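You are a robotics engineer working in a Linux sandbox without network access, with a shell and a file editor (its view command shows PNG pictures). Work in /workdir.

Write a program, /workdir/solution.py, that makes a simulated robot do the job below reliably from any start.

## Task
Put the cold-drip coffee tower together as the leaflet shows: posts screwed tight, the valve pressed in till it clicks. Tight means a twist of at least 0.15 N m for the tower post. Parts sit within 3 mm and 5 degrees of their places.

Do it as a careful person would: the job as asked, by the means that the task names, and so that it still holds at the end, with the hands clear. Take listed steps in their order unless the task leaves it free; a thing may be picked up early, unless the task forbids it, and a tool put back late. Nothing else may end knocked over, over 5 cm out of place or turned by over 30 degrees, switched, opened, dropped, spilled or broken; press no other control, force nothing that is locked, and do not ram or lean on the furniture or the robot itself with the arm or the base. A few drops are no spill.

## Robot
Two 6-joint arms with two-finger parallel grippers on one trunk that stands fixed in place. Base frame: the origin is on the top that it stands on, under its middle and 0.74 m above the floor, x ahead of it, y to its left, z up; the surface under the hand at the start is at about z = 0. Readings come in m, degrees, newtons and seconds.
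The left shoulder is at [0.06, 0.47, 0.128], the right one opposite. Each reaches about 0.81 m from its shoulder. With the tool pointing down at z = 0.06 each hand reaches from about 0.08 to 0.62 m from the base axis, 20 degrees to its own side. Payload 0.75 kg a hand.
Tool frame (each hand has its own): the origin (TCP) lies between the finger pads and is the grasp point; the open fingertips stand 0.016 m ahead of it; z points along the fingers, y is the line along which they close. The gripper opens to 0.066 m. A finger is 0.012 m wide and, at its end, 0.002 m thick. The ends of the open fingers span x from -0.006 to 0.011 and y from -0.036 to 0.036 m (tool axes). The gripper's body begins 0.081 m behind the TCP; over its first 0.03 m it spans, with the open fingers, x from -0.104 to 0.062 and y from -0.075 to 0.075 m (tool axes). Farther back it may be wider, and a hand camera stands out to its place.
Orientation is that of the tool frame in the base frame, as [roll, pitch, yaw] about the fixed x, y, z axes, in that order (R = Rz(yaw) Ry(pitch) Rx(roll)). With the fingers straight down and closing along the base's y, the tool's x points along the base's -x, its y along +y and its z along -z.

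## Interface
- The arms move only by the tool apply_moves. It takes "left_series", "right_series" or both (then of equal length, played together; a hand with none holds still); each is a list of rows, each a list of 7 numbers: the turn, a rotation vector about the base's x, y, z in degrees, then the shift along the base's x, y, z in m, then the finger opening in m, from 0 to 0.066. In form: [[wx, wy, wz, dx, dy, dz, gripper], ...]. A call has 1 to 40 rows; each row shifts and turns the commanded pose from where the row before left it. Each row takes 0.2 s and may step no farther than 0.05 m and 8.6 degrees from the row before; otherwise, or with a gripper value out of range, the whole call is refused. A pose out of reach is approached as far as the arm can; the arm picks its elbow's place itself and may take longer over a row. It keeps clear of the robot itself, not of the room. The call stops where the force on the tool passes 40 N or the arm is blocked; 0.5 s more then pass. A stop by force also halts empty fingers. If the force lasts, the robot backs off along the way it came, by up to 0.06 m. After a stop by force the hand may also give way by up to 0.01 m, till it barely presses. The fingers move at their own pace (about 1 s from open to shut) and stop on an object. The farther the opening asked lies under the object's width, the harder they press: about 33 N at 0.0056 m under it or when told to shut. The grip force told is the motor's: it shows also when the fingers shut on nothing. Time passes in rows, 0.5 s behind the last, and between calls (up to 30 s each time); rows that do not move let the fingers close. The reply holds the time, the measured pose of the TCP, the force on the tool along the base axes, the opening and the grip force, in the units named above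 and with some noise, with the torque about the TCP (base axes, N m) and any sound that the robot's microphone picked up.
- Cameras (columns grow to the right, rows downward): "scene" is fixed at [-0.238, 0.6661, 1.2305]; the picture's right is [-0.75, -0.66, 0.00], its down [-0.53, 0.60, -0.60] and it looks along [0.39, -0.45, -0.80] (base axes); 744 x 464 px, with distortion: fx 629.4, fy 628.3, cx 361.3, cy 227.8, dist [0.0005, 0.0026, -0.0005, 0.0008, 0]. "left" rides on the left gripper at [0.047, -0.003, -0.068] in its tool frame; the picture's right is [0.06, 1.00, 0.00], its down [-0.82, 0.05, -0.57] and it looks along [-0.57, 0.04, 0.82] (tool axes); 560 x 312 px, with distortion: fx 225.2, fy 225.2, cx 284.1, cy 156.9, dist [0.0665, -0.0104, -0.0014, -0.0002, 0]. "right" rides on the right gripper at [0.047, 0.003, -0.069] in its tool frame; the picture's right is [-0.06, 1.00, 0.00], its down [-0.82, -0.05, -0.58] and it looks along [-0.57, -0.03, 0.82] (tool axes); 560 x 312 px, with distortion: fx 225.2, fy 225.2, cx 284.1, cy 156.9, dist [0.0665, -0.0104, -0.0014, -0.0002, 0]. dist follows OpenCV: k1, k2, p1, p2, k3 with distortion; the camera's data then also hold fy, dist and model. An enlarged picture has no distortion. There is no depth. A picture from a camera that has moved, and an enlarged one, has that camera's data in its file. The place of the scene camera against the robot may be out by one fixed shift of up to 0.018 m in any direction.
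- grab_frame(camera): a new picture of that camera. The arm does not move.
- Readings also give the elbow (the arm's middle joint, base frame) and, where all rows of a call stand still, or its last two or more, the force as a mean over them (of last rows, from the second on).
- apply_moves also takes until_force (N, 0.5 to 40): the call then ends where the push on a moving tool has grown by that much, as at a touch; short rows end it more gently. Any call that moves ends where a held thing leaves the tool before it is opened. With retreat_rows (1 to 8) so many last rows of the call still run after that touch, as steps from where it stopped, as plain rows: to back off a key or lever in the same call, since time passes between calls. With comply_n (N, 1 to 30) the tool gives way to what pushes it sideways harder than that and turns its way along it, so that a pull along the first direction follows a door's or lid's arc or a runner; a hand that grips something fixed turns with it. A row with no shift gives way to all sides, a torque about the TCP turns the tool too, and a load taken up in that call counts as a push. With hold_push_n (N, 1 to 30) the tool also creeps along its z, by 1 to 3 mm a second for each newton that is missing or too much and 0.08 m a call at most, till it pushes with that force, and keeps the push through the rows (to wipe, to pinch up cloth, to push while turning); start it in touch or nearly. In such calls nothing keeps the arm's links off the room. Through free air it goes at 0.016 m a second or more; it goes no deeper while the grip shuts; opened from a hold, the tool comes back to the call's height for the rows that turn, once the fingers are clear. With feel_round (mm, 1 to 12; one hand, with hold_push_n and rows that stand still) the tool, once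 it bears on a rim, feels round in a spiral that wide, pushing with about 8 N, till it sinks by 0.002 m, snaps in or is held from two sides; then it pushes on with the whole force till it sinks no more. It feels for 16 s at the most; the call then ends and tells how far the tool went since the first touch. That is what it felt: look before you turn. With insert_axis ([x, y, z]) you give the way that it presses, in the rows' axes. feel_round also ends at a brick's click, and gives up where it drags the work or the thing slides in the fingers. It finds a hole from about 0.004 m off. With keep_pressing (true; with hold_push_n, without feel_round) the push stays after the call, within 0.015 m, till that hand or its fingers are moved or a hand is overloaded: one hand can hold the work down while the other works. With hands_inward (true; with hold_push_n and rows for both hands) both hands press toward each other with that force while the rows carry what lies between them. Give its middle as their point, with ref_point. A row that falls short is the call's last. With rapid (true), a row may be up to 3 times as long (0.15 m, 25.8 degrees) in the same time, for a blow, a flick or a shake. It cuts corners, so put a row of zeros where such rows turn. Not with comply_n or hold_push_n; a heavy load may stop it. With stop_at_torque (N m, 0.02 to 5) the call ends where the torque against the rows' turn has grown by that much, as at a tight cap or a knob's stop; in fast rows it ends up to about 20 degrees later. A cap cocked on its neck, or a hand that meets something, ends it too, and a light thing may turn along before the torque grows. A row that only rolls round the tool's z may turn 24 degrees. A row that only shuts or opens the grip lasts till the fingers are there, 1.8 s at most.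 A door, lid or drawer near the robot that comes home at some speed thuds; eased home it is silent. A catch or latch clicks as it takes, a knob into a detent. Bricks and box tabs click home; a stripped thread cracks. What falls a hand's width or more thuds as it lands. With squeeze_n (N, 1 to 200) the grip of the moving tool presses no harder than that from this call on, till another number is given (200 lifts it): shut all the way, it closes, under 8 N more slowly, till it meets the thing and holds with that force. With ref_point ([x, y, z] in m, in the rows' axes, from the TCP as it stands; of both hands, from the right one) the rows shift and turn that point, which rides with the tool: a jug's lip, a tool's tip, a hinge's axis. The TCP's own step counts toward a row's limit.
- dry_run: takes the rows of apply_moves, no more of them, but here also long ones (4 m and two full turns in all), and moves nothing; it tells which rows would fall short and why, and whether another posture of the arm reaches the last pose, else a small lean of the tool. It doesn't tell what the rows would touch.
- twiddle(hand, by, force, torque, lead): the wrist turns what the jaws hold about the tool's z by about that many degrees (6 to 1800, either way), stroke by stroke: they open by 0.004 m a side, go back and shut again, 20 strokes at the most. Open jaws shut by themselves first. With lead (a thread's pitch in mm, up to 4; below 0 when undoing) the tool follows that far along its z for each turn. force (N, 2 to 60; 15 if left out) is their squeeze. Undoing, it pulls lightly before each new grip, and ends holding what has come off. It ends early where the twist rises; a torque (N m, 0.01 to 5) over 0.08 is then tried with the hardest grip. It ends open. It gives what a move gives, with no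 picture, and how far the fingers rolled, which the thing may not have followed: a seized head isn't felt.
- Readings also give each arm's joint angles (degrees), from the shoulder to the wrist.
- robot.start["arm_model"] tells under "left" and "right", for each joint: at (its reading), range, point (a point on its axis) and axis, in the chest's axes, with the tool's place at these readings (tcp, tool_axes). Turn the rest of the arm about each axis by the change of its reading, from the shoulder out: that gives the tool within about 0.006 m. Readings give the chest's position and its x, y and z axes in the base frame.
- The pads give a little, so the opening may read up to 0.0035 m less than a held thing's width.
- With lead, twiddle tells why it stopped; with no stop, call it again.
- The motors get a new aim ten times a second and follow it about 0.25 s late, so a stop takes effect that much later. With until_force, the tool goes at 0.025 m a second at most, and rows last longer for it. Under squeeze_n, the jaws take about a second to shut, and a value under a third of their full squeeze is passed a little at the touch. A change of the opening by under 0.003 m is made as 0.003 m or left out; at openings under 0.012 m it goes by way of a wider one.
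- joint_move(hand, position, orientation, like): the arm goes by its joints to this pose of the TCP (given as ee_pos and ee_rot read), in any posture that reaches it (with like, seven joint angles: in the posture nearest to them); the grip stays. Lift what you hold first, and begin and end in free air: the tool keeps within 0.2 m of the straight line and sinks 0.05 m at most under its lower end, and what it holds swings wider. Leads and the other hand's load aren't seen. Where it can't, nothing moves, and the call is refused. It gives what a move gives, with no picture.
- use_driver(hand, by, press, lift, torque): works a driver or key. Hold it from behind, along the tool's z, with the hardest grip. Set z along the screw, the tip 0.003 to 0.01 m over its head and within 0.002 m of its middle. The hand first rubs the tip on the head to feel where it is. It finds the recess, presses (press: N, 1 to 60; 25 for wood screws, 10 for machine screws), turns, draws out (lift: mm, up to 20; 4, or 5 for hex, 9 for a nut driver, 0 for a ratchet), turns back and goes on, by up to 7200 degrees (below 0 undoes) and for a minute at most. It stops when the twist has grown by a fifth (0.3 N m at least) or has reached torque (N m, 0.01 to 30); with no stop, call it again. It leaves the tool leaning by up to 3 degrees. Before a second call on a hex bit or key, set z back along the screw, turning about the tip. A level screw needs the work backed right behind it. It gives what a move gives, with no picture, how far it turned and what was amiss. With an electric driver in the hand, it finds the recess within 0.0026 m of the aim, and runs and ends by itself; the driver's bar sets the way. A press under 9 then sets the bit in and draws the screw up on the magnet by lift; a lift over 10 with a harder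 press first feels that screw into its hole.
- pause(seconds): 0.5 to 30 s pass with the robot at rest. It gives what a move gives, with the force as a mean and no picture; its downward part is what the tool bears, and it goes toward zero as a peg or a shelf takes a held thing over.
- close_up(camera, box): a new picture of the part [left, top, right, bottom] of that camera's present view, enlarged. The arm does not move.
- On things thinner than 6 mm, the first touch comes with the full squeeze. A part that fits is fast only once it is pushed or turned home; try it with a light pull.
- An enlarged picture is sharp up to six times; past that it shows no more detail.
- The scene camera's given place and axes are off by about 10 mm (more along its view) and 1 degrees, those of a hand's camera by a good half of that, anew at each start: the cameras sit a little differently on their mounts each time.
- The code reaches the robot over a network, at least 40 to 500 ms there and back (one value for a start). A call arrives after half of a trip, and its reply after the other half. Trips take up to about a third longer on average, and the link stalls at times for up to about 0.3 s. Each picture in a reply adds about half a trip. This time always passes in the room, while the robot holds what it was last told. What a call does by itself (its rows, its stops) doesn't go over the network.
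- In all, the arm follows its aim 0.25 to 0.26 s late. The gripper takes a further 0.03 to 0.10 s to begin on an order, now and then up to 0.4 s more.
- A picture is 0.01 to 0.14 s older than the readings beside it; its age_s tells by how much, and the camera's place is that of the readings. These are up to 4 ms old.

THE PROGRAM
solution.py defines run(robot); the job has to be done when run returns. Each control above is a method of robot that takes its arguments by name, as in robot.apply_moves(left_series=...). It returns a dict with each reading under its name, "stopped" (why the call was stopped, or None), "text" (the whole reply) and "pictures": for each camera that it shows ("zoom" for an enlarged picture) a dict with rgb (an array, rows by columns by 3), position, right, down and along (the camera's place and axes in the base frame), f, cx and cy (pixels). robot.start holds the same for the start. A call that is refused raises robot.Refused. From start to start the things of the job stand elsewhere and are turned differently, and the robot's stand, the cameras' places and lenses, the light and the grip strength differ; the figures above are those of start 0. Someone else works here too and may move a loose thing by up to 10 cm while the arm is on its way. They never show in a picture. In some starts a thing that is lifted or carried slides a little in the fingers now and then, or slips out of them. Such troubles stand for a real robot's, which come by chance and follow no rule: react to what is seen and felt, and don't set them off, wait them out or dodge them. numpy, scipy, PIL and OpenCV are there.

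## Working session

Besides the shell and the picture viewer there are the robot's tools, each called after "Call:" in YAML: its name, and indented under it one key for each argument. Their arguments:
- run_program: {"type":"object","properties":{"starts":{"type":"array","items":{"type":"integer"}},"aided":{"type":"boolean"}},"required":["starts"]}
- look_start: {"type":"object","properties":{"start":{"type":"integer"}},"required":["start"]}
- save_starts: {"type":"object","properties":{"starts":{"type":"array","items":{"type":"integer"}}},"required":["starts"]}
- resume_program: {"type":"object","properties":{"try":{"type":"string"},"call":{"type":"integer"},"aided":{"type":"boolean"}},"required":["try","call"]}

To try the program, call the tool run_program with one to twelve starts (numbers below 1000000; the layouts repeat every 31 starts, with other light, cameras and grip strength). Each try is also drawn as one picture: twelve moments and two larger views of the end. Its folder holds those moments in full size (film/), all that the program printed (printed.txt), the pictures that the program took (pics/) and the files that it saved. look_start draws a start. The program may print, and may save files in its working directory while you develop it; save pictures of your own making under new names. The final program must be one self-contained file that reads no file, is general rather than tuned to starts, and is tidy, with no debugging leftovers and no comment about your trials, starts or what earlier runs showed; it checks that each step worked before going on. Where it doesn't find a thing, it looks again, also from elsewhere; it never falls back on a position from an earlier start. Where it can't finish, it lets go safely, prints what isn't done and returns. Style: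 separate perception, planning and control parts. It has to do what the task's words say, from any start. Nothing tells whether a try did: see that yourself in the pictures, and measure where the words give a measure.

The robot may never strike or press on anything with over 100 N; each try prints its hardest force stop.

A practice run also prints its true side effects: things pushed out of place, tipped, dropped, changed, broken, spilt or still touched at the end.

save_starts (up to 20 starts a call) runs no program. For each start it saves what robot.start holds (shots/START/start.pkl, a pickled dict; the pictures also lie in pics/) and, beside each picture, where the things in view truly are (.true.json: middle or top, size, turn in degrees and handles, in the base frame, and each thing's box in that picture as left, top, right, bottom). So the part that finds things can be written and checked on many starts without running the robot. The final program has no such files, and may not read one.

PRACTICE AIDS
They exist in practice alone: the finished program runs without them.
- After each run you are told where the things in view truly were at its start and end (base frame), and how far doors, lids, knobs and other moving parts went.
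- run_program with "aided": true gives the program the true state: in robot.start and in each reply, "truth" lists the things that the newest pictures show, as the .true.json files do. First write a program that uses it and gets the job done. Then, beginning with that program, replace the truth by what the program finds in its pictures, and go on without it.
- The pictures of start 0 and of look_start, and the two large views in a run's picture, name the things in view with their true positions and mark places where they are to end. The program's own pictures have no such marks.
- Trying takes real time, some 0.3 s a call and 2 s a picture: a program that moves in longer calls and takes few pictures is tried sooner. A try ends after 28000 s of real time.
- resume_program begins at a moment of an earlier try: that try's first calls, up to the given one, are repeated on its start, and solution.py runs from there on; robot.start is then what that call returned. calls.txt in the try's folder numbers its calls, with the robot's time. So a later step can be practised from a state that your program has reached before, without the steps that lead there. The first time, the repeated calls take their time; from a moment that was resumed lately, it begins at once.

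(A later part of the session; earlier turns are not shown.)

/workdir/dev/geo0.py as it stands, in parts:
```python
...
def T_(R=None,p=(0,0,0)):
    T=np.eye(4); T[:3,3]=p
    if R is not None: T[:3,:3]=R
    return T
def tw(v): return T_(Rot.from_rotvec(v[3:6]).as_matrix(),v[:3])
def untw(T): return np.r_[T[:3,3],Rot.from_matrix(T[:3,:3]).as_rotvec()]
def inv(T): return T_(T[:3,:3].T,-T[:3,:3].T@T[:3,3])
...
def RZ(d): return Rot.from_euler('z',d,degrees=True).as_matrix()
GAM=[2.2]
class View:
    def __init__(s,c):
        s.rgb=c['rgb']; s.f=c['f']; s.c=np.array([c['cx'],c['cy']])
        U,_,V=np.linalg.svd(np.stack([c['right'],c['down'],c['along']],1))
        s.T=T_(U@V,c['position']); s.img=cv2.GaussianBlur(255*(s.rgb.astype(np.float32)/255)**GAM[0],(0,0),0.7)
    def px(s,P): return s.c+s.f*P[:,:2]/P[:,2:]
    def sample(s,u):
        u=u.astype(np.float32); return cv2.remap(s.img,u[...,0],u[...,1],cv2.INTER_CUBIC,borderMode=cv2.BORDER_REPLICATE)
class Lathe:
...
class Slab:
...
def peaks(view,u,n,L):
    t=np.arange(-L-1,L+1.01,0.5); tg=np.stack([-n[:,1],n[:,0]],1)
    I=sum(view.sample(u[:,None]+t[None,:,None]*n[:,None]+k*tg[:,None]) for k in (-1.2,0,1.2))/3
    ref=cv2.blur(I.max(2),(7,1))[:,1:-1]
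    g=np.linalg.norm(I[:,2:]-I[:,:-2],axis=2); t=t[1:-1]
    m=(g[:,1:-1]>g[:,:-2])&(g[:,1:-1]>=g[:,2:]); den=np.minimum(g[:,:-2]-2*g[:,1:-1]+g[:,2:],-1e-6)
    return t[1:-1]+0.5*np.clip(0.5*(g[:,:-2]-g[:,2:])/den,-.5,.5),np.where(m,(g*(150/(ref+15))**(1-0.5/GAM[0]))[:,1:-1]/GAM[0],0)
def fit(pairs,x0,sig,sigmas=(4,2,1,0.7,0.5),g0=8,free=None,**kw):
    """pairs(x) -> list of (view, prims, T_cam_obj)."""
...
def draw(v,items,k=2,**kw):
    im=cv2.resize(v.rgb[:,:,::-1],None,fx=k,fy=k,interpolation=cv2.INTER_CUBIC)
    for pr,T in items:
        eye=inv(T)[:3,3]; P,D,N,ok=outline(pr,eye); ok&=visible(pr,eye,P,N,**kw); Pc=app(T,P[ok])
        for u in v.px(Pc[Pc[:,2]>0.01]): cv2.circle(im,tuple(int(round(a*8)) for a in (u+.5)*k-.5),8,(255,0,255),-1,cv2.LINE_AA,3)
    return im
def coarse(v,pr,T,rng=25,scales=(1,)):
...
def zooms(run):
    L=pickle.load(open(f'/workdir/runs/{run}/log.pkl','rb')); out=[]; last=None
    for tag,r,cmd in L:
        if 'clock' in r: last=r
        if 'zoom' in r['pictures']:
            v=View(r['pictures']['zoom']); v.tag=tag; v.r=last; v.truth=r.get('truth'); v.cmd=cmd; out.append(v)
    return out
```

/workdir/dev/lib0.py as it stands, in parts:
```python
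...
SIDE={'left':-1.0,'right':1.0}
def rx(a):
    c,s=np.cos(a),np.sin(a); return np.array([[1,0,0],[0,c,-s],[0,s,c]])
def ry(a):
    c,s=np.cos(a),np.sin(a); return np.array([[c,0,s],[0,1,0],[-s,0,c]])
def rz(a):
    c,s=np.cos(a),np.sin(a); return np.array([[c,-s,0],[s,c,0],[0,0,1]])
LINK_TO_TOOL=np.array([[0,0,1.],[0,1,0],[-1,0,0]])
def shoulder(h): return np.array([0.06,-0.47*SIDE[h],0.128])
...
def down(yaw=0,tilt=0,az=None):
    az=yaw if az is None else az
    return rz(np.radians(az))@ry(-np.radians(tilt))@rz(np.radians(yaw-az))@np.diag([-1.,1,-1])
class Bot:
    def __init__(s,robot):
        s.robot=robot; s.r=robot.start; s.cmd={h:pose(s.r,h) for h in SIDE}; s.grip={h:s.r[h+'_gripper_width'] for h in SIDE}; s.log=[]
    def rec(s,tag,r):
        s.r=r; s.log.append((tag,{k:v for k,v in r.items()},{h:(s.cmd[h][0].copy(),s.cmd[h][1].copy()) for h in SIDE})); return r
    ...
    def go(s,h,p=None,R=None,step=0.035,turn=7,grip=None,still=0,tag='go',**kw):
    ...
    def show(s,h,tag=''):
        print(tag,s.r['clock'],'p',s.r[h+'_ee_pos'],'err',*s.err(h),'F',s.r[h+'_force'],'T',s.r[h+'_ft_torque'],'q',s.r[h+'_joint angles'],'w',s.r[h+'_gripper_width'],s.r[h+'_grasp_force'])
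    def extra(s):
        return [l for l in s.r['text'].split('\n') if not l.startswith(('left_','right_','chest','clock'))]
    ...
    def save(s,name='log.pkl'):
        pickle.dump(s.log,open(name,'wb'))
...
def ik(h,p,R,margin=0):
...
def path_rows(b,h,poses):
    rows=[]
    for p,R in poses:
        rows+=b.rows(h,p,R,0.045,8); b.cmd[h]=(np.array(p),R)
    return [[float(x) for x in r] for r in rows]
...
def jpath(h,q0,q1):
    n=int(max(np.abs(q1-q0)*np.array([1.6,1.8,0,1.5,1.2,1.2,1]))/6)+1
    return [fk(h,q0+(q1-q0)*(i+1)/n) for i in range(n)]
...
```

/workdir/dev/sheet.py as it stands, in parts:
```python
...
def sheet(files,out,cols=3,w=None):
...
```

Call:
run_program:
  starts: [14,18]
  aided: true

```text
start 14: the program ran to its end; ended at 525 s after 230 calls; force stops 0; side effects: none; picture: runs/006_start14/film.png
truly, at the start (base frame, m): coffee tower base middle [0.237, -0.08, 0.073], turned -88.0 degrees; coffee carafe middle [0.366, 0.122, 0.036], turned -28.0 degrees; carafe funnel middle [0.383, -0.121, 0.01], turned 171.0 degrees; dark tower shelf middle [0.163, 0.237, 0.013], turned 82.0 degrees; pale tower shelf middle [0.363, 0.321, 0.018], turned -85.0 degrees; grounds cup middle [0.306, -0.309, 0.037], turned 179.0 degrees; filter stone middle [0.219, -0.338, 0.022], turned 166.0 degrees; sprinkler dish middle [0.515, -0.432, 0.01], turned 110.0 degrees; water flask middle [0.498, -0.212, 0.04], turned -59.0 degrees; flask lid middle [0.287, -0.429, 0.014], turned -59.0 degrees; tower post middle [0.108, -0.15, 0.05], turned -105.0 degrees; tower post middle [0.195, -0.244, 0.05], turned -106.0 degrees; tower post middle [0.206, -0.406, 0.05], turned -55.0 degrees; drip valve middle [0.606, -0.209,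 0.02], turned 130.0 degrees; leaflet middle [0.591, 0.178, 0.133], turned -86.0 degrees
truly, at the end (base frame, m): coffee tower base middle [0.266, -0.042, 0.073], turned -103.0 degrees; coffee carafe middle [0.366, 0.122, 0.036], turned -28.0 degrees; carafe funnel middle [0.383, -0.121, 0.01], turned 171.0 degrees; dark tower shelf middle [0.163, 0.237, 0.013], turned 82.0 degrees; pale tower shelf middle [0.363, 0.321, 0.018], turned -85.0 degrees; grounds cup middle [0.306, -0.309, 0.037], turned 179.0 degrees; filter stone middle [0.219, -0.338, 0.022], turned 166.0 degrees; sprinkler dish middle [0.515, -0.432, 0.01], turned 110.0 degrees; water flask middle [0.498, -0.212, 0.04], turned -59.0 degrees; flask lid middle [0.287, -0.429, 0.014], turned -59.0 degrees; tower post middle [0.108, -0.15, 0.05], turned -105.0 degrees; tower post middle [0.195, -0.244, 0.05], turned -106.0 degrees; tower post middle [0.206, -0.406, 0.05], turned -55.0 degrees; drip valve middle [0.606, -0.209, 0.02], turned 130.0 degrees; leaflet middle [0.591, 0.178, 0.133], turned -86.0 degrees
.3  0.   0.1  0.6  0.  -1.1]
left dither [ 0.9 -0.5 -2.4] [ 0.31  0.49 -0.55] [-0.3  0.6  0.  -0.5  0.4  0.7 -0.8]
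left dither [-0.8 -0.3 -4.3] [ 0.75  0.92 -0.48] [-0.1  0.8  0.  -0.4  0.3  1.  -0.3]
left dither [-1.7 -1.3 -4.6] [ 1.89 -0.64 -0.12] [ 0.7  1.4  0.  -1.2 -0.9  1.6  0.4]
left dither [-1.1 -2.4 -4.3] [ 1.59 -0.58  0.18] [ 0.6  1.4  0.  -1.3 -0.9  1.4  0.6]
STOP play None ['right hand out of reach, approached as far as the arm can: row 1 (row 1: joint 5 at its end (1 is at the shoulder); short by 0.03 m and 3.0 degrees)', "right joints allow a turn about the tool's z of: [310.0, -30.0]"]
right dither [-8.8  1.9 -4.9] [-1.46  1.8  -0.23] [ 0.5  4.6  0.  -7.9  0.2  5.3 -1.3]
right dither [ -9.1   3.7 -12.5] [-2.17  1.89 -0.33] [ 0.6  4.4  0.  -5.9  0.5  4.3 -0.5]
right dither [-9.6  0.3 -4.1] [0.35 1.51 1.06] [ 0.6 -0.6  0.   1.2  1.7 -0.1 -0.9]
right dither [-10.   -0.2  -3.4] [0.56 1.59 0.96] [ 0.5 -0.8  0.   1.2  2.   0.1 -0.9]
right dither [-10.7   0.1  -5.9] [-0.7  -1.28  0.95] [ 2.2  0.2  0.   1.3 -1.  -0.1  1.6]
right dither [-10.5   0.1  -7.6] [-0.83 -1.13  0.75] [ 2.1  0.4  0.   1.3 -0.8 -0.1  1.7]
right dither [-8.1 -0.  -1.8] [0.47 1.16 1.2 ] [ 0.9 -0.7  0.   0.6  1.2 -0.1 -0.2]
right dither [-9.5 -0.7 -4.5] [0.04 1.28 1.2 ] [ 1.3 -0.6  0.   0.9  1.2 -0.   0.1]
right dither [-8.8  2.4 -9.8] [-2.03  2.35  0.25] [ 0.8  1.4  0.  -0.2  0.8  1.7  0.5]
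right dither [-9.3  1.3 -5.6] [-1.71  2.36  0.29] [ 0.7  1.   0.  -0.4  0.9  2.1  0.4]
[ 0.22099546 -0.008515    0.073     ]
grip 512.8 p [0.2191, -0.0102, 0.1028] err [-1.9 -1.7 -2.2] [ 0.98 -1.11 -0.41] F [4.0, 0.0, 8.0] T [-0.21, 0.04, 0.05] q [71.2, 27.1, 0.0, 75.6, -0.8, 76.2, 1.8] w 0.0213 33.0
lift 515.3 p [0.2134, -0.0136, 0.1099] err [ -7.6  -5.1 -20.1] [-1.02 -0.16 -0.2 ] F [-2.0, -11.2, -12.6] T [0.1, -0.05, 0.04] q [71.6, 27.3, 0.0, 73.8, -0.4, 79.9, 1.8] w 0.0211 32.7
["right joints allow a turn about the tool's z of: [170.0, -170.0]"]
[{'name': 'coffee tower base', 'centre': [0.234, -0.081, 0.077], 'size': [0.19, 0.133, 0.146], 'yaw': -86.0, 'tilt': 2, 'foot_top_z': [0.0, 0.154]}]
drag 519.1 p [0.2718, 0.0167, 0.1093] err [ -9.2  -4.8 -20.7] [-1.13  1.4  -1.01] F [-6.5, -14.2, -14.2] T [-0.03, -0.25, -0.22] q [66.2, 39.5, 0.0, 52.9, 0.8, 89.2, -42.9] w 0.016 32.7
["right joints allow a turn about the tool's z of: [220.0, -130.0]"]
[{'name': 'coffee tower base', 'centre': [0.265, -0.044, 0.075], 'size': [0.19, 0.133, 0.146], 'yaw': -103.0, 'tilt': 1, 'foot_top_z': [0.0, 0.151]}]

start 18: the program crashed; ended at 0 s after 1 calls; force stops 0; side effects: none; picture: runs/006_start18/film.png
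truly, at the start (base frame, m): coffee tower base middle [0.324, -0.035, 0.073], turned 98.0 degrees; coffee carafe middle [0.373, 0.165, 0.036], turned 50.0 degrees; carafe funnel middle [0.131, 0.159, 0.01], turned 159.0 degrees; dark tower shelf middle [0.281, 0.432, 0.009], turned 93.0 degrees; pale tower shelf middle [0.42, 0.341, 0.018], turned -93.0 degrees; grounds cup middle [0.311, -0.325, 0.037], turned 168.0 degrees; filter stone middle [0.167, -0.204, 0.022], turned -129.0 degrees; sprinkler dish middle [0.374, -0.471, 0.01], turned -1.0 degrees; water flask middle [0.522, -0.012, 0.04], turned -157.0 degrees; flask lid middle [0.458, -0.49, 0.014], turned 157.0 degrees; tower post middle [0.339, -0.238, 0.05], turned -56.0 degrees; tower post middle [0.383, -0.317, 0.05], turned -51.0 degrees; tower post middle [0.262, -0.239, 0.05], turned -85.0 degrees; drip valve middle [0.543, -0.374, 0.02], turned 103.0 degrees
truly, at the end (base frame, m): coffee tower base middle [0.324, -0.035, 0.073], turned 98.0 degrees; coffee carafe middle [0.373, 0.165, 0.036], turned 50.0 degrees; carafe funnel middle [0.131, 0.159, 0.01], turned 159.0 degrees; dark tower shelf middle [0.281, 0.432, 0.009], turned 93.0 degrees; pale tower shelf middle [0.42, 0.341, 0.018], turned -93.0 degrees; grounds cup middle [0.311, -0.325, 0.037], turned 168.0 degrees; filter stone middle [0.167, -0.204, 0.022], turned -129.0 degrees; sprinkler dish middle [0.374, -0.471, 0.01], turned -1.0 degrees; water flask middle [0.522, -0.012, 0.04], turned -157.0 degrees; flask lid middle [0.458, -0.49, 0.014], turned 157.0 degrees; tower post middle [0.339, -0.238, 0.05], turned -56.0 degrees; tower post middle [0.383, -0.317, 0.05], turned -51.0 degrees; tower post middle [0.262, -0.239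, 0.05], turned -85.0 degrees; drip valve middle [0.543, -0.374, 0.02], turned 103.0 degrees
Traceback (most recent call last):
  File "solution.py", line 100, in run
    for h in SIDE: goq(b,h,park)
                   ~~~^^^^^^^^^^
  File "solution.py", line 94, in goq
    return play(b,h,path_rows(b,h,jpath(h,q0,np.array(q,float)))+[[0,0,0,0,0,0,b.grip[h]]]*still)
  File "solution.py", line 86, in play
    r=b.rec(tag,b.robot.apply_moves(**{h+'_series':rows[i:i+40]},**kw))
                ~~~~~~~~~~~~~~~~~~~^^^^^^^^^^^^^^^^^^^^^^^^^^^^^^^^^^^
Refused: 0.0661 is not a number from 0 to 0.066
```

```bash
cd /workdir; ls runs; cut -c1-230 runs/006*/printed.txt | head -60
```

```text
002_start0
003_start4
004_start0
005_start0
006_start14
006_start18
left dither [ -1.4  -2.6 -10.4] [ 2.61  1.17 -0.12] [-0.2  2.2  0.  -2.   1.2  2.2 -1.1]
left dither [-0.7 -0.8 -7.6] [ 2.54  1.09 -0.01] [-0.3  1.9  0.  -2.   1.1  2.6 -1.2]
left dither [-0.8 -2.3 -5.7] [ 1.84  1.08 -0.53] [-0.1  1.8  0.  -2.3  0.6  2.5 -0.6]
left dither [-1.8 -1.  -8.1] [ 2.17  1.22 -0.36] [ 0.   1.7  0.  -1.8  0.5  2.4 -0.3]
left dither [-0.2  0.8  0.4] [ 0.12 -0.11 -0.24] [-0.  -0.2  0.   0.   0.6 -0.1 -1. ]
left dither [-1.4  0.9 -0.4] [ 0.3  -0.19 -0.44] [ 0.2 -0.3  0.   0.1  0.6  0.  -1.1]
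left dither [ 0.9 -0.5 -2.4] [ 0.31  0.49 -0.55] [-0.3  0.6  0.  -0.5  0.4  0.7 -0.8]
left dither [-0.8 -0.3 -4.3] [ 0.75  0.92 -0.48] [-0.1  0.8  0.  -0.4  0.3  1.  -0.3]
left dither [-1.7 -1.3 -4.6] [ 1.89 -0.64 -0.12] [ 0.7  1.4  0.  -1.2 -0.9  1.6  0.4]
left dither [-1.1 -2.4 -4.3] [ 1.59 -0.58  0.18] [ 0.6  1.4  0.  -1.3 -0.9  1.4  0.6]
STOP play None ['right hand out of reach, approached as far as the arm can: row 1 (row 1: joint 5 at its end (1 is at the shoulder); short by 0.03 m and 3.0 degrees)', "right joints allow a turn about the tool's z of: [310.0, -30.
right dither [-8.8  1.9 -4.9] [-1.46  1.8  -0.23] [ 0.5  4.6  0.  -7.9  0.2  5.3 -1.3]
right dither [ -9.1   3.7 -12.5] [-2.17  1.89 -0.33] [ 0.6  4.4  0.  -5.9  0.5  4.3 -0.5]
right dither [-9.6  0.3 -4.1] [0.35 1.51 1.06] [ 0.6 -0.6  0.   1.2  1.7 -0.1 -0.9]
right dither [-10.   -0.2  -3.4] [0.56 1.59 0.96] [ 0.5 -0.8  0.   1.2  2.   0.1 -0.9]
right dither [-10.7   0.1  -5.9] [-0.7  -1.28  0.95] [ 2.2  0.2  0.   1.3 -1.  -0.1  1.6]
right dither [-10.5   0.1  -7.6] [-0.83 -1.13  0.75] [ 2.1  0.4  0.   1.3 -0.8 -0.1  1.7]
right dither [-8.1 -0.  -1.8] [0.47 1.16 1.2 ] [ 0.9 -0.7  0.   0.6  1.2 -0.1 -0.2]
right dither [-9.5 -0.7 -4.5] [0.04 1.28 1.2 ] [ 1.3 -0.6  0.   0.9  1.2 -0.   0.1]
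right dither [-8.8  2.4 -9.8] [-2.03  2.35  0.25] [ 0.8  1.4  0.  -0.2  0.8  1.7  0.5]
right dither [-9.3  1.3 -5.6] [-1.71  2.36  0.29] [ 0.7  1.   0.  -0.4  0.9  2.1  0.4]
[ 0.22099546 -0.008515    0.073     ]
grip 512.8 p [0.2191, -0.0102, 0.1028] err [-1.9 -1.7 -2.2] [ 0.98 -1.11 -0.41] F [4.0, 0.0, 8.0] T [-0.21, 0.04, 0.05] q [71.2, 27.1, 0.0, 75.6, -0.8, 76.2, 1.8] w 0.0213 33.0
lift 515.3 p [0.2134, -0.0136, 0.1099] err [ -7.6  -5.1 -20.1] [-1.02 -0.16 -0.2 ] F [-2.0, -11.2, -12.6] T [0.1, -0.05, 0.04] q [71.6, 27.3, 0.0, 73.8, -0.4, 79.9, 1.8] w 0.0211 32.7
["right joints allow a turn about the tool's z of: [170.0, -170.0]"]
[{'name': 'coffee tower base', 'centre': [0.234, -0.081, 0.077], 'size': [0.19, 0.133, 0.146], 'yaw': -86.0, 'tilt': 2, 'foot_top_z': [0.0, 0.154]}]
drag 519.1 p [0.2718, 0.0167, 0.1093] err [ -9.2  -4.8 -20.7] [-1.13  1.4  -1.01] F [-6.5, -14.2, -14.2] T [-0.03, -0.25, -0.22] q [66.2, 39.5, 0.0, 52.9, 0.8, 89.2, -42.9] w 0.016 32.7
["right joints allow a turn about the tool's z of: [220.0, -130.0]"]
[{'name': 'coffee tower base', 'centre': [0.265, -0.044, 0.075], 'size': [0.19, 0.133, 0.146], 'yaw': -103.0, 'tilt': 1, 'foot_top_z': [0.0, 0.151]}]
Traceback (most recent call last):
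  File "solution.py", line 100, in run
    for h in SIDE: goq(b,h,park)
                   ~~~^^^^^^^^^^
  File "solution.py", line 94, in goq
    return play(b,h,path_rows(b,h,jpath(h,q0,np.array(q,float)))+[[0,0,0,0,0,0,b.grip[h]]]*still)
  File "solution.py", line 86, in play
    r=b.rec(tag,b.robot.apply_moves(**{h+'_series':rows[i:i+40]},**kw))
                ~~~~~~~~~~~~~~~~~~~^^^^^^^^^^^^^^^^^^^^^^^^^^^^^^^^^^^
Refused: 0.0661 is not a number from 0 to 0.066
```

```bash
cd /workdir; sed -i 's/    I=np.sqrt(np.maximum(I,0)+8)\*20/    ref=cv2.blur(I.max(2),(7,1))[:,1:-1]/; s/    g=np.linalg.norm(I\[:,2:\]-I\[:,:-2\],axis=2); t=t\[1:-1\]/    g=np.linalg.norm(I[:,2:]-I[:,:-2],axis=2); t=t[1:-1]/; s/np.where(m,g\[:,1:-1\],0)$/np.where(m,(g*(150\/(ref+15))**(1-0.5\/GAM[0]))[:,1:-1]\/GAM[0],0)/; s/s.img=cv2.GaussianBlur(s.rgb.astype(np.float32),(0,0),0.7)/s.img=cv2.GaussianBlur(255*(s.rgb.astype(np.float32)\/255)**GAM[0],(0,0),0.7)/; s/^class View:/GAM=[2.2]\nclass View:/' dev/geo0.py
cat > tmp/fb2.py <<'EOF'
import sys; sys.path.insert(0,'dev')
from geo0 import *; from sheet import sheet
names='y0 h px py pr pz sr sz r0 r1 rh'.split()
d0=[-53,20,72,62,11,124,4,146,42,45,23]
def base(d):
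    y0,h,px,py,pr,pz,sr,sz,r0,r1,rh=d
    post=[(pr,h),(pr,pz),(sr,pz),(sr,sz),(0,sz)]
    return [Slab([(-95,y0),(95,y0),(95,y0+133),(-95,y0+133)],0,h,n=[30]*4),Lathe([(r1,h),(r1,rh),(r0,rh),(r0,h)])]+[Lathe(post,a,n=24) for a in ((px,0),(-px,0),(0,py))]
To=T_(RZ(-88),[0.237,-0.08,0])@T_(None,[0,-0.0135,0])
if __name__=='__main__':
  for gam in (1.0,2.2):
    GAM[0]=gam
    A=zooms('006_start14'); G=[]
    for i,v in enumerate(A):
        if v.tag=='cal' and i+1<len(A) and A[i+1].tag=='tile': G.append(A[i:i+5])
    B=base(d0); Ts=[]
    for g in G:
        v=g[0]; T=coarse(v,B,inv(v.T)@To,30,(0.94,0.97,1,1.03,1.06))
        x,sd,q=fit(lambda x:[(v,B,T@tw(x))],np.zeros(6),[.01]*3+[.05]*3,(5,3,3,2,1,1)); Ts.append(T@tw(x))
    for sel in (slice(0,1),slice(1,5)):
        def pairs(x):
            b=base(x[:11]); return [(v,b,T@tw(x[11+6*i:17+6*i])) for i,(g,T) in enumerate(zip(G,Ts)) for v in g[sel]]
        x,sd,q=fit(pairs,d0+[0]*6*len(G),[2]*11+([.01]*3+[.05]*3)*len(G),(4,3,2,1,1,0.7,0.5) if sel.start else (1,1,.7,.5))
        print(gam,sel,np.round(q,2),{n:round(a,2) for n,a in zip(names,x.tolist())})
  sheet([draw(v,[(b,T)],1) for v,b,T in pairs(x)][:9],'tmp/a.png',3)
  sheet([v.rgb[:,:,::-1] for v in A if v.tag=='finger'],'tmp/b.png',2)
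EOF
time python3 tmp/fb2.py
```

```text
1.0 slice(0, 1, None) [0.62 0.33] {'y0': -53.17, 'h': 22.0, 'px': 73.15, 'py': 62.58, 'pr': 10.5, 'pz': 122.46, 'sr': 3.81, 'sz': 143.01, 'r0': 42.0, 'r1': 45.86, 'rh': 27.35}
1.0 slice(1, 5, None) [0.58 0.38] {'y0': -53.14, 'h': 23.08, 'px': 72.92, 'py': 62.79, 'pr': 10.96, 'pz': 122.62, 'sr': 3.99, 'sz': 143.57, 'r0': 42.19, 'r1': 45.5, 'rh': 27.75}
2.2 slice(0, 1, None) [0.56 0.29] {'y0': -53.34, 'h': 21.72, 'px': 72.68, 'py': 62.43, 'pr': 10.84, 'pz': 121.78, 'sr': 3.89, 'sz': 142.22, 'r0': 41.93, 'r1': 45.48, 'rh': 26.99}
2.2 slice(1, 5, None) [0.54 0.31] {'y0': -53.2, 'h': 20.35, 'px': 72.38, 'py': 62.35, 'pr': 10.97, 'pz': 121.66, 'sr': 3.98, 'sz': 141.74, 'r0': 42.08, 'r1': 45.1, 'rh': 25.95}
real	0m20.571s
user	0m22.393s
sys	0m0.933s
```

View /workdir/tmp/a.png

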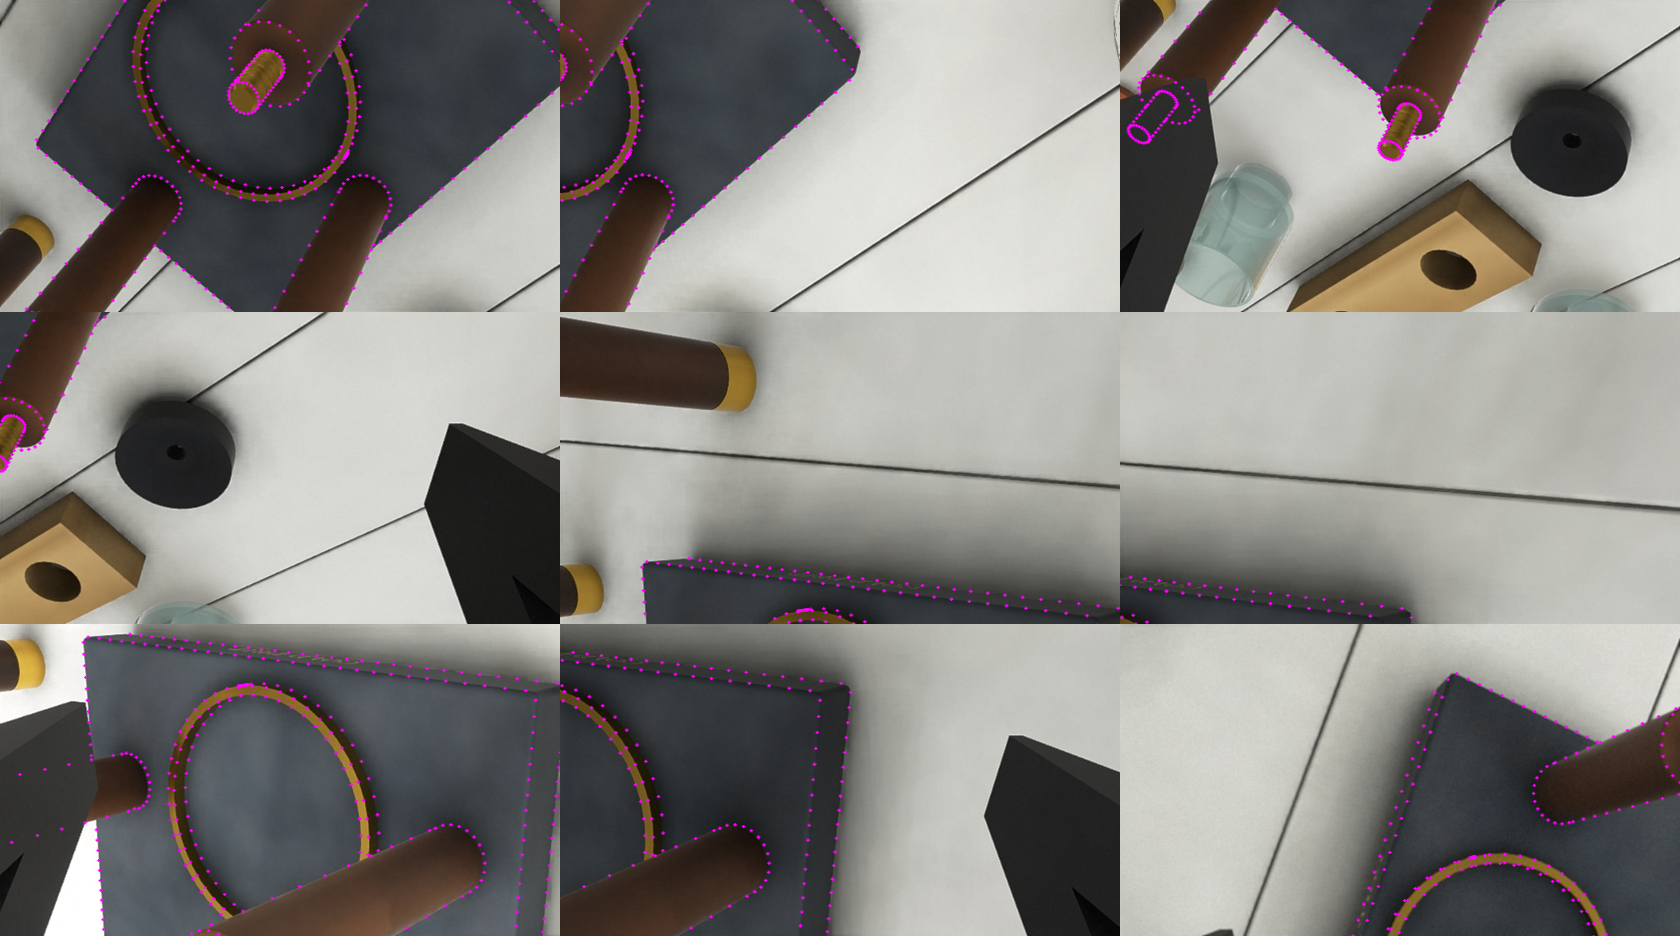

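View /workdir/tmp/b.png

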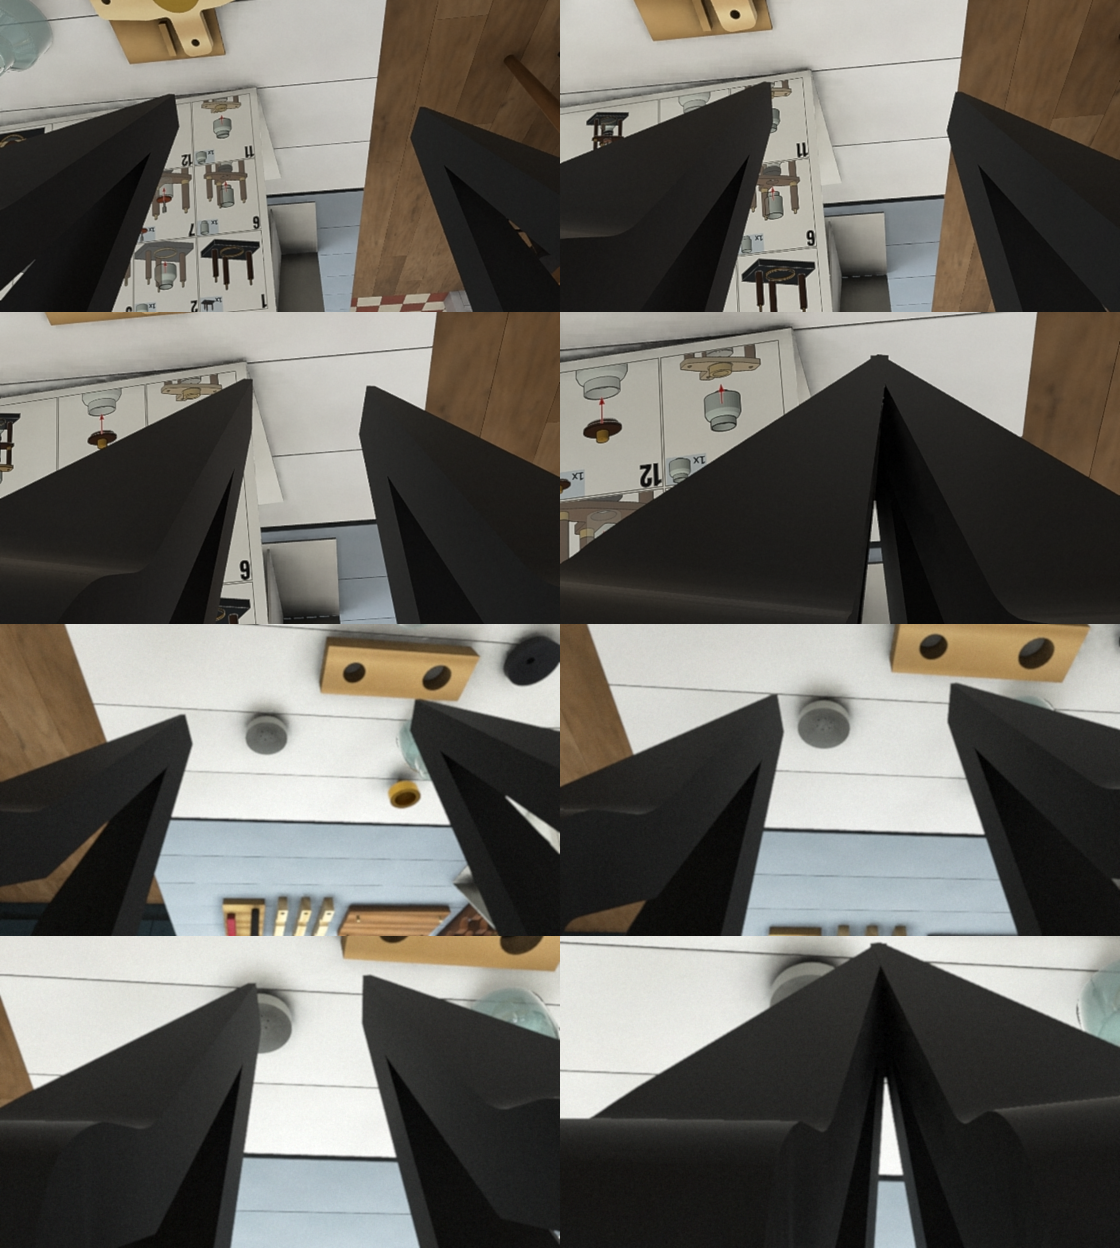

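```bash
cd /workdir; cat > tmp/cal1.py <<'EOF'
import sys; sys.path.insert(0,'dev')
from geo0 import *; from sheet import sheet
post=[(11,24),(11,126),(4,126),(4,146),(0,146)]
def base(z0): return [Slab([(-95,-53),(95,-53),(95,80),(-95,80)],z0,24,n=[30]*4),Lathe([(45,24),(45,30),(42,30),(42,24)])]+[Lathe(post,a,n=24) for a in ((72,0),(-72,0),(0,62))]
run=sys.argv[1]
A=zooms(run); t=[t for t in A[8].truth if 'base' in t['name']][0]
To=T_(RZ(t['yaw']),[*t['centre'][:2],0])@T_(None,[0,-0.0135,0]); B=base(0)
V=[v for v in A if v.tag=='cal']; out=[]; ims=[]
for v in V:
    v.h='left' if np.linalg.norm(v.T[:3,3]-v.r['left_ee_pos'])<0.1 else 'right'
for h in ('left','right'):
    m=np.percentile([v.rgb.max(2) for v in V if v.h==h],85,axis=0)<75
    m=cv2.dilate(cv2.morphologyEx(m.astype(np.uint8),cv2.MORPH_OPEN,np.ones((3,3))),np.ones((9,9)))>0
    for v in V:
        if v.h==h: v.mask=m
for v in V:
    T=coarse(v,B,inv(v.T)@To,40,(0.92,0.96,1,1.04,1.08))
    x,sd,q=fit(lambda x:[(v,B,T@tw(x))],np.zeros(6),[.01]*3+[.05]*3,(5,3,3,2,2,1,1,.7,.5)); T=T@tw(x)
    e=untw(inv(v.T)@To@inv(T))
    out.append(dict(h=v.h,q=np.array(v.r[v.h+'_joint angles']),Tread=v.T,Tco=T,To=To,qual=q,r=v.r,sd=sd))
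    print(v.h[0],np.round(q,2),np.round(e[:3]*1000,1),np.round(np.degrees(e[3:]),2),v.r[v.h+'_joint angles'])
    ims.append(draw(v,[(B,T)],1))
pickle.dump(out,open(f'tmp/cal_{run}.pkl','wb'))
sheet(ims[::4],'tmp/a.png',4,480)
EOF
time python3 tmp/cal1.py 006_start14 > tmp/o.txt; sed -n '1,14p;42,54p' tmp/o.txt
```

```text
l [0.59 0.34] [-3.   3.  -2.5] [1.33 1.87 0.32] [59.3, 20.7, 0.0, 48.0, 0.9, 98.8, -70.4]
l [0.62 0.32] [ 0.4  1.  -4.3] [ 1.64  1.07 -0.45] [84.7, 27.2, 0.0, 32.9, -14.9, 97.1, -123.6]
l [0.63 0.29] [-9.3 -1.4 -1.7] [-0.84  2.18  0.75] [58.3, 8.1, 0.0, 68.7, 13.3, 89.9, 10.4]
l [0.61 0.33] [ 1.6 -6.8 -6.1] [ 0.64 -0.36  0.42] [77.7, 1.5, 0.0, 99.8, -0.7, 32.6, 163.8]
l [0.64 0.27] [ 1.2  0.2 -5.9] [ 1.84  0.58 -0.07] [84.2, 17.5, 0.0, 67.1, -20.2, 77.8, -131.4]
l [0.65 0.28] [ 1.1  0.6 -5.8] [1.89 0.6  0.02] [84.5, 19.4, 0.0, 66.3, -20.2, 78.0, -131.6]
l [0.65 0.26] [ 1.2  0.2 -6. ] [1.84 0.62 0.02] [84.1, 17.8, 0.0, 67.4, -20.5, 77.5, -131.9]
l [0.65 0.26] [ 1.1  0.2 -6. ] [ 1.81  0.59 -0.02] [84.2, 18.3, 0.0, 67.1, -20.2, 78.0, -131.8]
l [0.61 0.32] [-6.8 -7.5  1.9] [-0.98  2.39  0.76] [42.3, 21.6, 0.0, 73.1, 51.4, 83.3, 21.6]
l [0.61 0.31] [-3.6  2.3 -0.7] [1.14 1.76 0.73] [69.1, 21.0, 0.0, 63.9, 1.1, 83.7, -67.5]
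l [0.61 0.35] [-5.1 -8.6 -0.9] [-1.47  0.58  0.45] [62.3, 7.5, 0.0, 93.3, 35.9, 59.2, 70.6]
l [0.54 0.35] [-5.4 -8.3 -3. ] [-1.4   1.13  1.01] [60.7, -4.8, 0.0, 112.9, 40.6, 54.1, 36.5]
l [0.64 0.28] [ 1.8 -1.1 -3.4] [ 1.43 -0.02 -0.12] [69.3, 19.3, 0.0, 66.4, 0.6, 69.7, -148.0]
l [0.63 0.3 ] [ 2.  -0.8 -3.3] [ 1.45 -0.03 -0.13] [69.7, 20.9, 0.0, 65.4, 0.5, 70.0, -148.0]
r [0.58 0.34] [-0.   5.5 -9.7] [ 0.05 -2.06  1.45] [70.6, -1.0, 0.0, 81.6, -0.8, 78.1, 148.7]
r [0.55 0.35] [  0.7   5.7 -11.2] [-0.61 -1.77  0.9 ] [52.4, 32.8, 0.0, 41.8, 16.7, 117.8, -157.3]
r [0.57 0.38] [  1.2   5.5 -10.2] [ 0.13 -2.3   1.78] [75.2, -14.0, 0.0, 102.6, 1.5, 61.6, 132.8]
r [0.55 0.39] [ -5.    5.5 -10.5] [ 0.65 -0.75  1.88] [71.7, 14.8, 0.0, 57.8, -0.3, 114.5, 28.3]
r [0.58 0.33] [ 1.5  0.3 -9.8] [-1.06 -1.52  1.14] [73.8, 47.4, 0.0, 13.6, -24.7, 125.0, -143.5]
r [0.55 0.36] [ 2.   0.2 -9.7] [-1.1  -1.58  1.17] [74.6, 47.7, 0.0, 14.8, -24.1, 125.2, -142.3]
r [0.58 0.37] [  1.3  -0.2 -10. ] [-1.18 -1.49  1.28] [74.7, 46.8, 0.0, 15.4, -23.9, 124.8, -142.2]
r [0.56 0.36] [ 1.4  0.1 -9.6] [-1.16 -1.48  1.2 ] [74.7, 46.8, 0.0, 17.0, -23.6, 124.0, -141.8]
r [0.52 0.4 ] [ -6.    3.1 -10.6] [ 0.6  -0.84  1.79] [85.4, 8.0, 0.0, 68.6, -19.7, 116.2, 41.2]
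r [0.6  0.35] [ -3.1   3.1 -11.3] [-0.67 -0.99  2.2 ] [63.0, -15.4, 0.0, 92.5, 0.9, 81.3, -65.9]
r [0.58 0.37] [ -3.8   4.3 -11.8] [ 0.34 -0.65  1.91] [43.2, 8.3, 0.0, 66.4, 20.4, 110.3, 32.1]
r [0.61 0.36] [ -1.7   5.1 -11.7] [ 0.56 -1.45  1.76] [53.8, -8.1, 0.0, 87.7, 21.9, 84.7, 85.8]
r [0.58 0.38] [ -2.4   2.3 -11.7] [-0.7  -1.22  2.31] [56.6, -23.7, 0.0, 122.0, 1.7, 59.8, -80.7]
real	0m34.914s
user	0m35.261s
sys	0m2.000s
```

```bash
cd /workdir; cat > tmp/cal2.py <<'EOF'
import sys; sys.path.insert(0,'dev')
from geo0 import *; from lib0 import *
from scipy.optimize import least_squares
np.set_printoptions(linewidth=200,suppress=True,precision=2)
def chain(h,q):
    s=SIDE[h]; q=np.radians(q); S=shoulder(h)
    R1=rz(s*q[0]); e=S+R1@ry(q[1])@np.array([0.05955,0,0.3]); R3=R1@ry(q[1]+q[3]-np.pi/2); w=e+R3@np.array([0.3,0,0])
    R5=R3@rx(s*q[4]); R6=R5@ry(q[5]); 
    pts=np.array([S,S,e,w,w,w]); ax=np.array([[0,0,1.],R1[:,1],R1[:,1],R3[:,0],R5[:,1],R6[:,0]]); R=R6@rx(s*q[6])@LINK_TO_TOOL
    masses=[(0.8,(S+e)/2+R1@ry(q[1])@[-0.01,0,0.06],1),(0.7,(e+w)/2,2),(0.9,w+R[:,2]*0.09-R[:,0]*0.012,5)]
    tau=np.array([sum(np.cross(p-pts[j],[0,0,-9.81*m])@ax[j] for m,p,k in masses if j<=k) for j in range(6)])
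    return pts,ax,tau
def run(D,use,verbose=True):
    D=[d for d in D if d['qual'][0]>0.45]
    hs=['left','right']; NP=6+6+6+6+6+6+3
    sig=np.r_[[.03]*6,[.006]*3,[.012]*3,[.01*('sag' in use)]*6,[.01*('gsign' in use)]*6,[.01*('fric' in use)]*6,[.003*('base' in use)]*3,[.01*('base' in use)]*2,0,[.003*('len' in use)]*3]+1e-9
    for d in D:
        d['ch']=chain(d['h'],d['q']); pts,ax,tau=d['ch']; p=np.array(d['r'][d['h']+'_ee_pos'])
        J=np.vstack([np.cross(ax,p-pts).T,ax.T]); d['ft']=J.T@np.r_[d['r'][d['h']+'_force'],d['r'][d['h']+'_ft_torque']]
    def res(z):
        out=[]; To=D[0]['To']@tw(np.r_[z[-3:-1]*.0005,0,0,0,z[-1]*.008])
        for d in D:
            x=z[hs.index(d['h'])*NP:][:NP]*sig; pts,ax,tau=d['ch']
            dq=x[:6]+x[12:18]*tau+x[18:24]*np.tanh(tau/0.05)+x[24:30]*np.tanh(d['ft']/np.array([1,1,1,.2,.2,.1]))
            T=d['Tread']
            T=T_(None,x[36]*(pts[2]-pts[1])/.3+x[37]*ax[3]+x[38]*ax[5])@T
            for j in range(5,-1,-1): T=T_(None,pts[j])@tw(np.r_[0,0,0,ax[j]*dq[j]])@T_(None,-pts[j])@T
            T=T_(None,pts[0])@tw(x[30:36])@T_(None,-pts[0])@T@tw(x[6:12])
            E=untw(inv(T)@To@inv(d['Tco'])); c=d['Tco'][:3,3]+d['Tco'][:3,:3]@[0,0,.05]
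            out.append(np.r_[(E[:3]+np.cross(E[3:],c))/.0003,E[3:]/.0015])
        return np.r_[np.ravel(out),z]
    s=least_squares(res,np.zeros(2*NP+3),loss='soft_l1',f_scale=2); r=s.fun[:6*len(D)].reshape(-1,6)*np.r_[[.3]*3,[.086]*3]
    print(use,'rms mm/deg',np.sqrt((r**2).mean(0)))
    if verbose:
      for k,h in enumerate(hs):
        x=s.x[k*NP:][:NP]*sig; print(h,'off',np.degrees(x[:6]),'mount',x[6:9]*1000,np.degrees(x[9:12]),'\n   sag',np.degrees(x[12:18]),'gs',np.degrees(x[18:24]),'fr',np.degrees(x[24:30]),'base',x[30:33]*1000,np.degrees(x[33:35]),'len',x[36:]*1000)
    return r
if __name__=='__main__':
    D=pickle.load(open(f'tmp/cal_{sys.argv[1]}.pkl','rb'))
    for use in ([],['sag'],['sag','gsign'],['sag','gsign','fric'],['sag','gsign','fric','base','len']): r=run(D,use)
EOF
time python3 tmp/cal2.py 006_start14
```

```text
[] rms mm/deg [0.38 0.35 0.69 0.13 0.14 0.07]
left off [-0.92  0.47 -0.63  1.79 -0.56 -1.23] mount [-4.21 -2.   -3.9 ] [0.02 0.59 0.18] 
   sag [ 0. -0. -0.  0. -0.  0.] gs [-0.  0.  0. -0.  0.  0.] fr [0. 0. 0. 0. 0. 0.] base [0. 0. 0.] [-0.  0.] len [-0. -0.  0.]
right off [-0.75 -0.12 -0.16  0.93  0.5   1.51] mount [-3.64  3.28 -9.36] [-0.14 -0.26  0.11] 
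   sag [ 0.  0. -0. -0.  0.  0.] gs [ 0.  0. -0.  0.  0. -0.] fr [ 0. -0.  0.  0. -0.  0.] base [ 0. -0. -0.] [0. 0.] len [ 0. -0. -0.]
['sag'] rms mm/deg [0.34 0.29 0.62 0.14 0.13 0.07]
left off [-0.9   0.21 -0.71  1.78 -0.51 -1.22] mount [-4.25 -1.87 -4.04] [0.04 0.6  0.18] 
   sag [-0.    0.03  0.06  0.01 -0.33  0.57] gs [-0. -0. -0. -0.  0. -0.] fr [-0. -0.  0. -0.  0.  0.] base [-0. -0.  0.] [-0. -0.] len [ 0. -0. -0.]
right off [-0.72 -0.06 -0.71  0.95  0.5   1.49] mount [-3.63  3.37 -9.51] [-0.12 -0.27  0.15] 
   sag [ 0.    0.01  0.12 -0.25 -0.04  0.94] gs [ 0.  0.  0. -0. -0. -0.] fr [-0.  0. -0.  0. -0. -0.] base [-0. -0. -0.] [-0.  0.] len [ 0.  0. -0.]
['sag', 'gsign'] rms mm/deg [0.33 0.29 0.62 0.14 0.13 0.07]
left off [-0.91  0.2  -0.67  1.78 -0.52 -1.23] mount [-4.25 -1.86 -4.04] [0.04 0.6  0.19] 
   sag [-0.    0.03  0.07 -0.08 -0.35  0.02] gs [ 0.    0.02 -0.07  0.02  0.02  0.05] fr [-0. -0. -0. -0.  0. -0.] base [0. 0. 0.] [-0.  0.] len [0. 0. 0.]
right off [-0.71 -0.08 -0.66  0.95  0.5   1.5 ] mount [-3.59  3.37 -9.48] [-0.12 -0.28  0.15] 
   sag [ 0.    0.01  0.13 -0.24  0.09  0.15] gs [ 0.   -0.01 -0.07 -0.   -0.03  0.07] fr [0. 0. 0. 0. 0. 0.] base [0. 0. 0.] [0. 0.] len [0. 0. 0.]
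['sag', 'gsign', 'fric'] rms mm/deg [0.32 0.28 0.62 0.14 0.13 0.07]
left off [-0.91  0.21 -0.68  1.79 -0.51 -1.24] mount [-4.24 -1.84 -4.06] [0.03 0.6  0.19] 
   sag [ 0.    0.02  0.07 -0.11 -0.36  0.02] gs [-0.    0.02 -0.07  0.03  0.01  0.05] fr [ 0.02  0.    0.01 -0.03 -0.01 -0.04] base [-0.  0.  0.] [ 0. -0.] len [0. 0. 0.]
right off [-0.7  -0.07 -0.63  0.94  0.5   1.49] mount [-3.56  3.38 -9.51] [-0.12 -0.29  0.16] 
   sag [-0.    0.01  0.12 -0.21  0.12  0.16] gs [ 0.   -0.01 -0.07 -0.   -0.04  0.07] fr [ 0.03 -0.03  0.03 -0.01 -0.02 -0.03] base [ 0. -0.  0.] [0. 0.] len [0. 0. 0.]
['sag', 'gsign', 'fric', 'base', 'len'] rms mm/deg [0.23 0.23 0.51 0.11 0.11 0.06]
left off [-0.81  0.02 -0.45  1.76 -0.66 -1.13] mount [-4.34 -3.45 -1.12] [0.03 0.64 0.12] 
   sag [ 0.   -0.   -0.01 -0.13 -0.09  0.05] gs [ 0.    0.   -0.05 -0.02 -0.01  0.05] fr [ 0.01  0.01 -0.01 -0.01  0.   -0.02] base [-2.66  4.32  2.49] [0.53 0.14] len [2.38 1.91 0.52]
right off [-0.69 -0.21 -0.77  0.9   0.45  1.25] mount [-3.35  1.2  -6.11] [-0.13 -0.41  0.31] 
   sag [-0.   -0.    0.15 -0.13 -0.07  0.11] gs [-0.   -0.02 -0.08 -0.04 -0.01  0.04] fr [ 0.   -0.02  0.01 -0.03 -0.01 -0.04] base [-1.72 -2.64  1.17] [-0.3   0.18] len [ 1.99  1.51 -1.44]
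real	2m27.133s
user	2m34.358s
sys	0m0.117s
```

```bash
cd /workdir; sed -i "s/s.grip={h:s.r\[h+'_gripper_width'\] for h in SIDE}/s.grip={h:0.066 for h in SIDE}/" dev/lib0.py; cat > dev/e4.py <<'EOF'
def run(robot):
    b=Bot(robot)
    T={t['name']:t for t in robot.start['truth']}
    def both(q,still=0,tag='j'):
        rows={h:path_rows(b,h,jpath(h,ik(h,*b.cmd[h],-5),np.array(q,float))) for h in SIDE}
        n=max(len(r) for r in rows.values())+still
        r=b.rec(tag,robot.apply_moves(**{h+'_series':rows[h]+[[0,0,0,0,0,0,0.066]]*(n-len(rows[h])) for h in SIDE}))
        if r['stopped'] or 'reach' in r['text']: print(b.extra())
    for k,q in enumerate(([45,-10,0,90,0,100,0],[50,30,0,45,20,70,30],[55,5,0,65,-30,60,170-20])):
        q=np.array(q,float); sg=np.array([1,1,0,1 if k==0 else -1,1,1,1.])
        both(q-4*sg,2,f'p{k}')
        for a in [-2,-1,0]+list(-np.arange(1,13)*0.25)+list(-3+np.arange(1,13)*0.25)+[0,0,0]:
            both(q+a*sg,0,f'p{k}')
        for a in (3,0,-3,0,1.5,0,-1.5,0): both(q+a*sg,2,f'p{k}')
    both([30,-10,0,90,0,100,0])
    b.save()
    c=np.array(T['coffee tower base']['centre'])
    if abs(c[0]-0.237)<0.002:
        h='right'; y=np.radians(T['coffee tower base']['yaw']); o=c+rz(y)@[0,-0.0135,0]; post=o+rz(y)@[-0.072,0,0]
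        b.go(h,[post[0],post[1],0.2],down(70)); b.go(h,[post[0],post[1],0.085],still=2); b.go(h,grip=0.0,still=3); b.show(h,'grip')
        for i in range(4):
            b.go(h,b.cmd[h][0]+[0.0,0.032,0],step=0.01,turn=4,still=1); b.show(h,'drag')
        for i in range(3):
            b.go(h,b.cmd[h][0]+[-0.035,0.0,0],step=0.01,turn=4,still=1); b.show(h,'drag')
        b.go(h,grip=0.066,still=3); b.go(h,b.cmd[h][0]+[0,0,0.1])
EOF
cat dev/lib0.py dev/e4.py > solution.py
```

```text
(no output)
```

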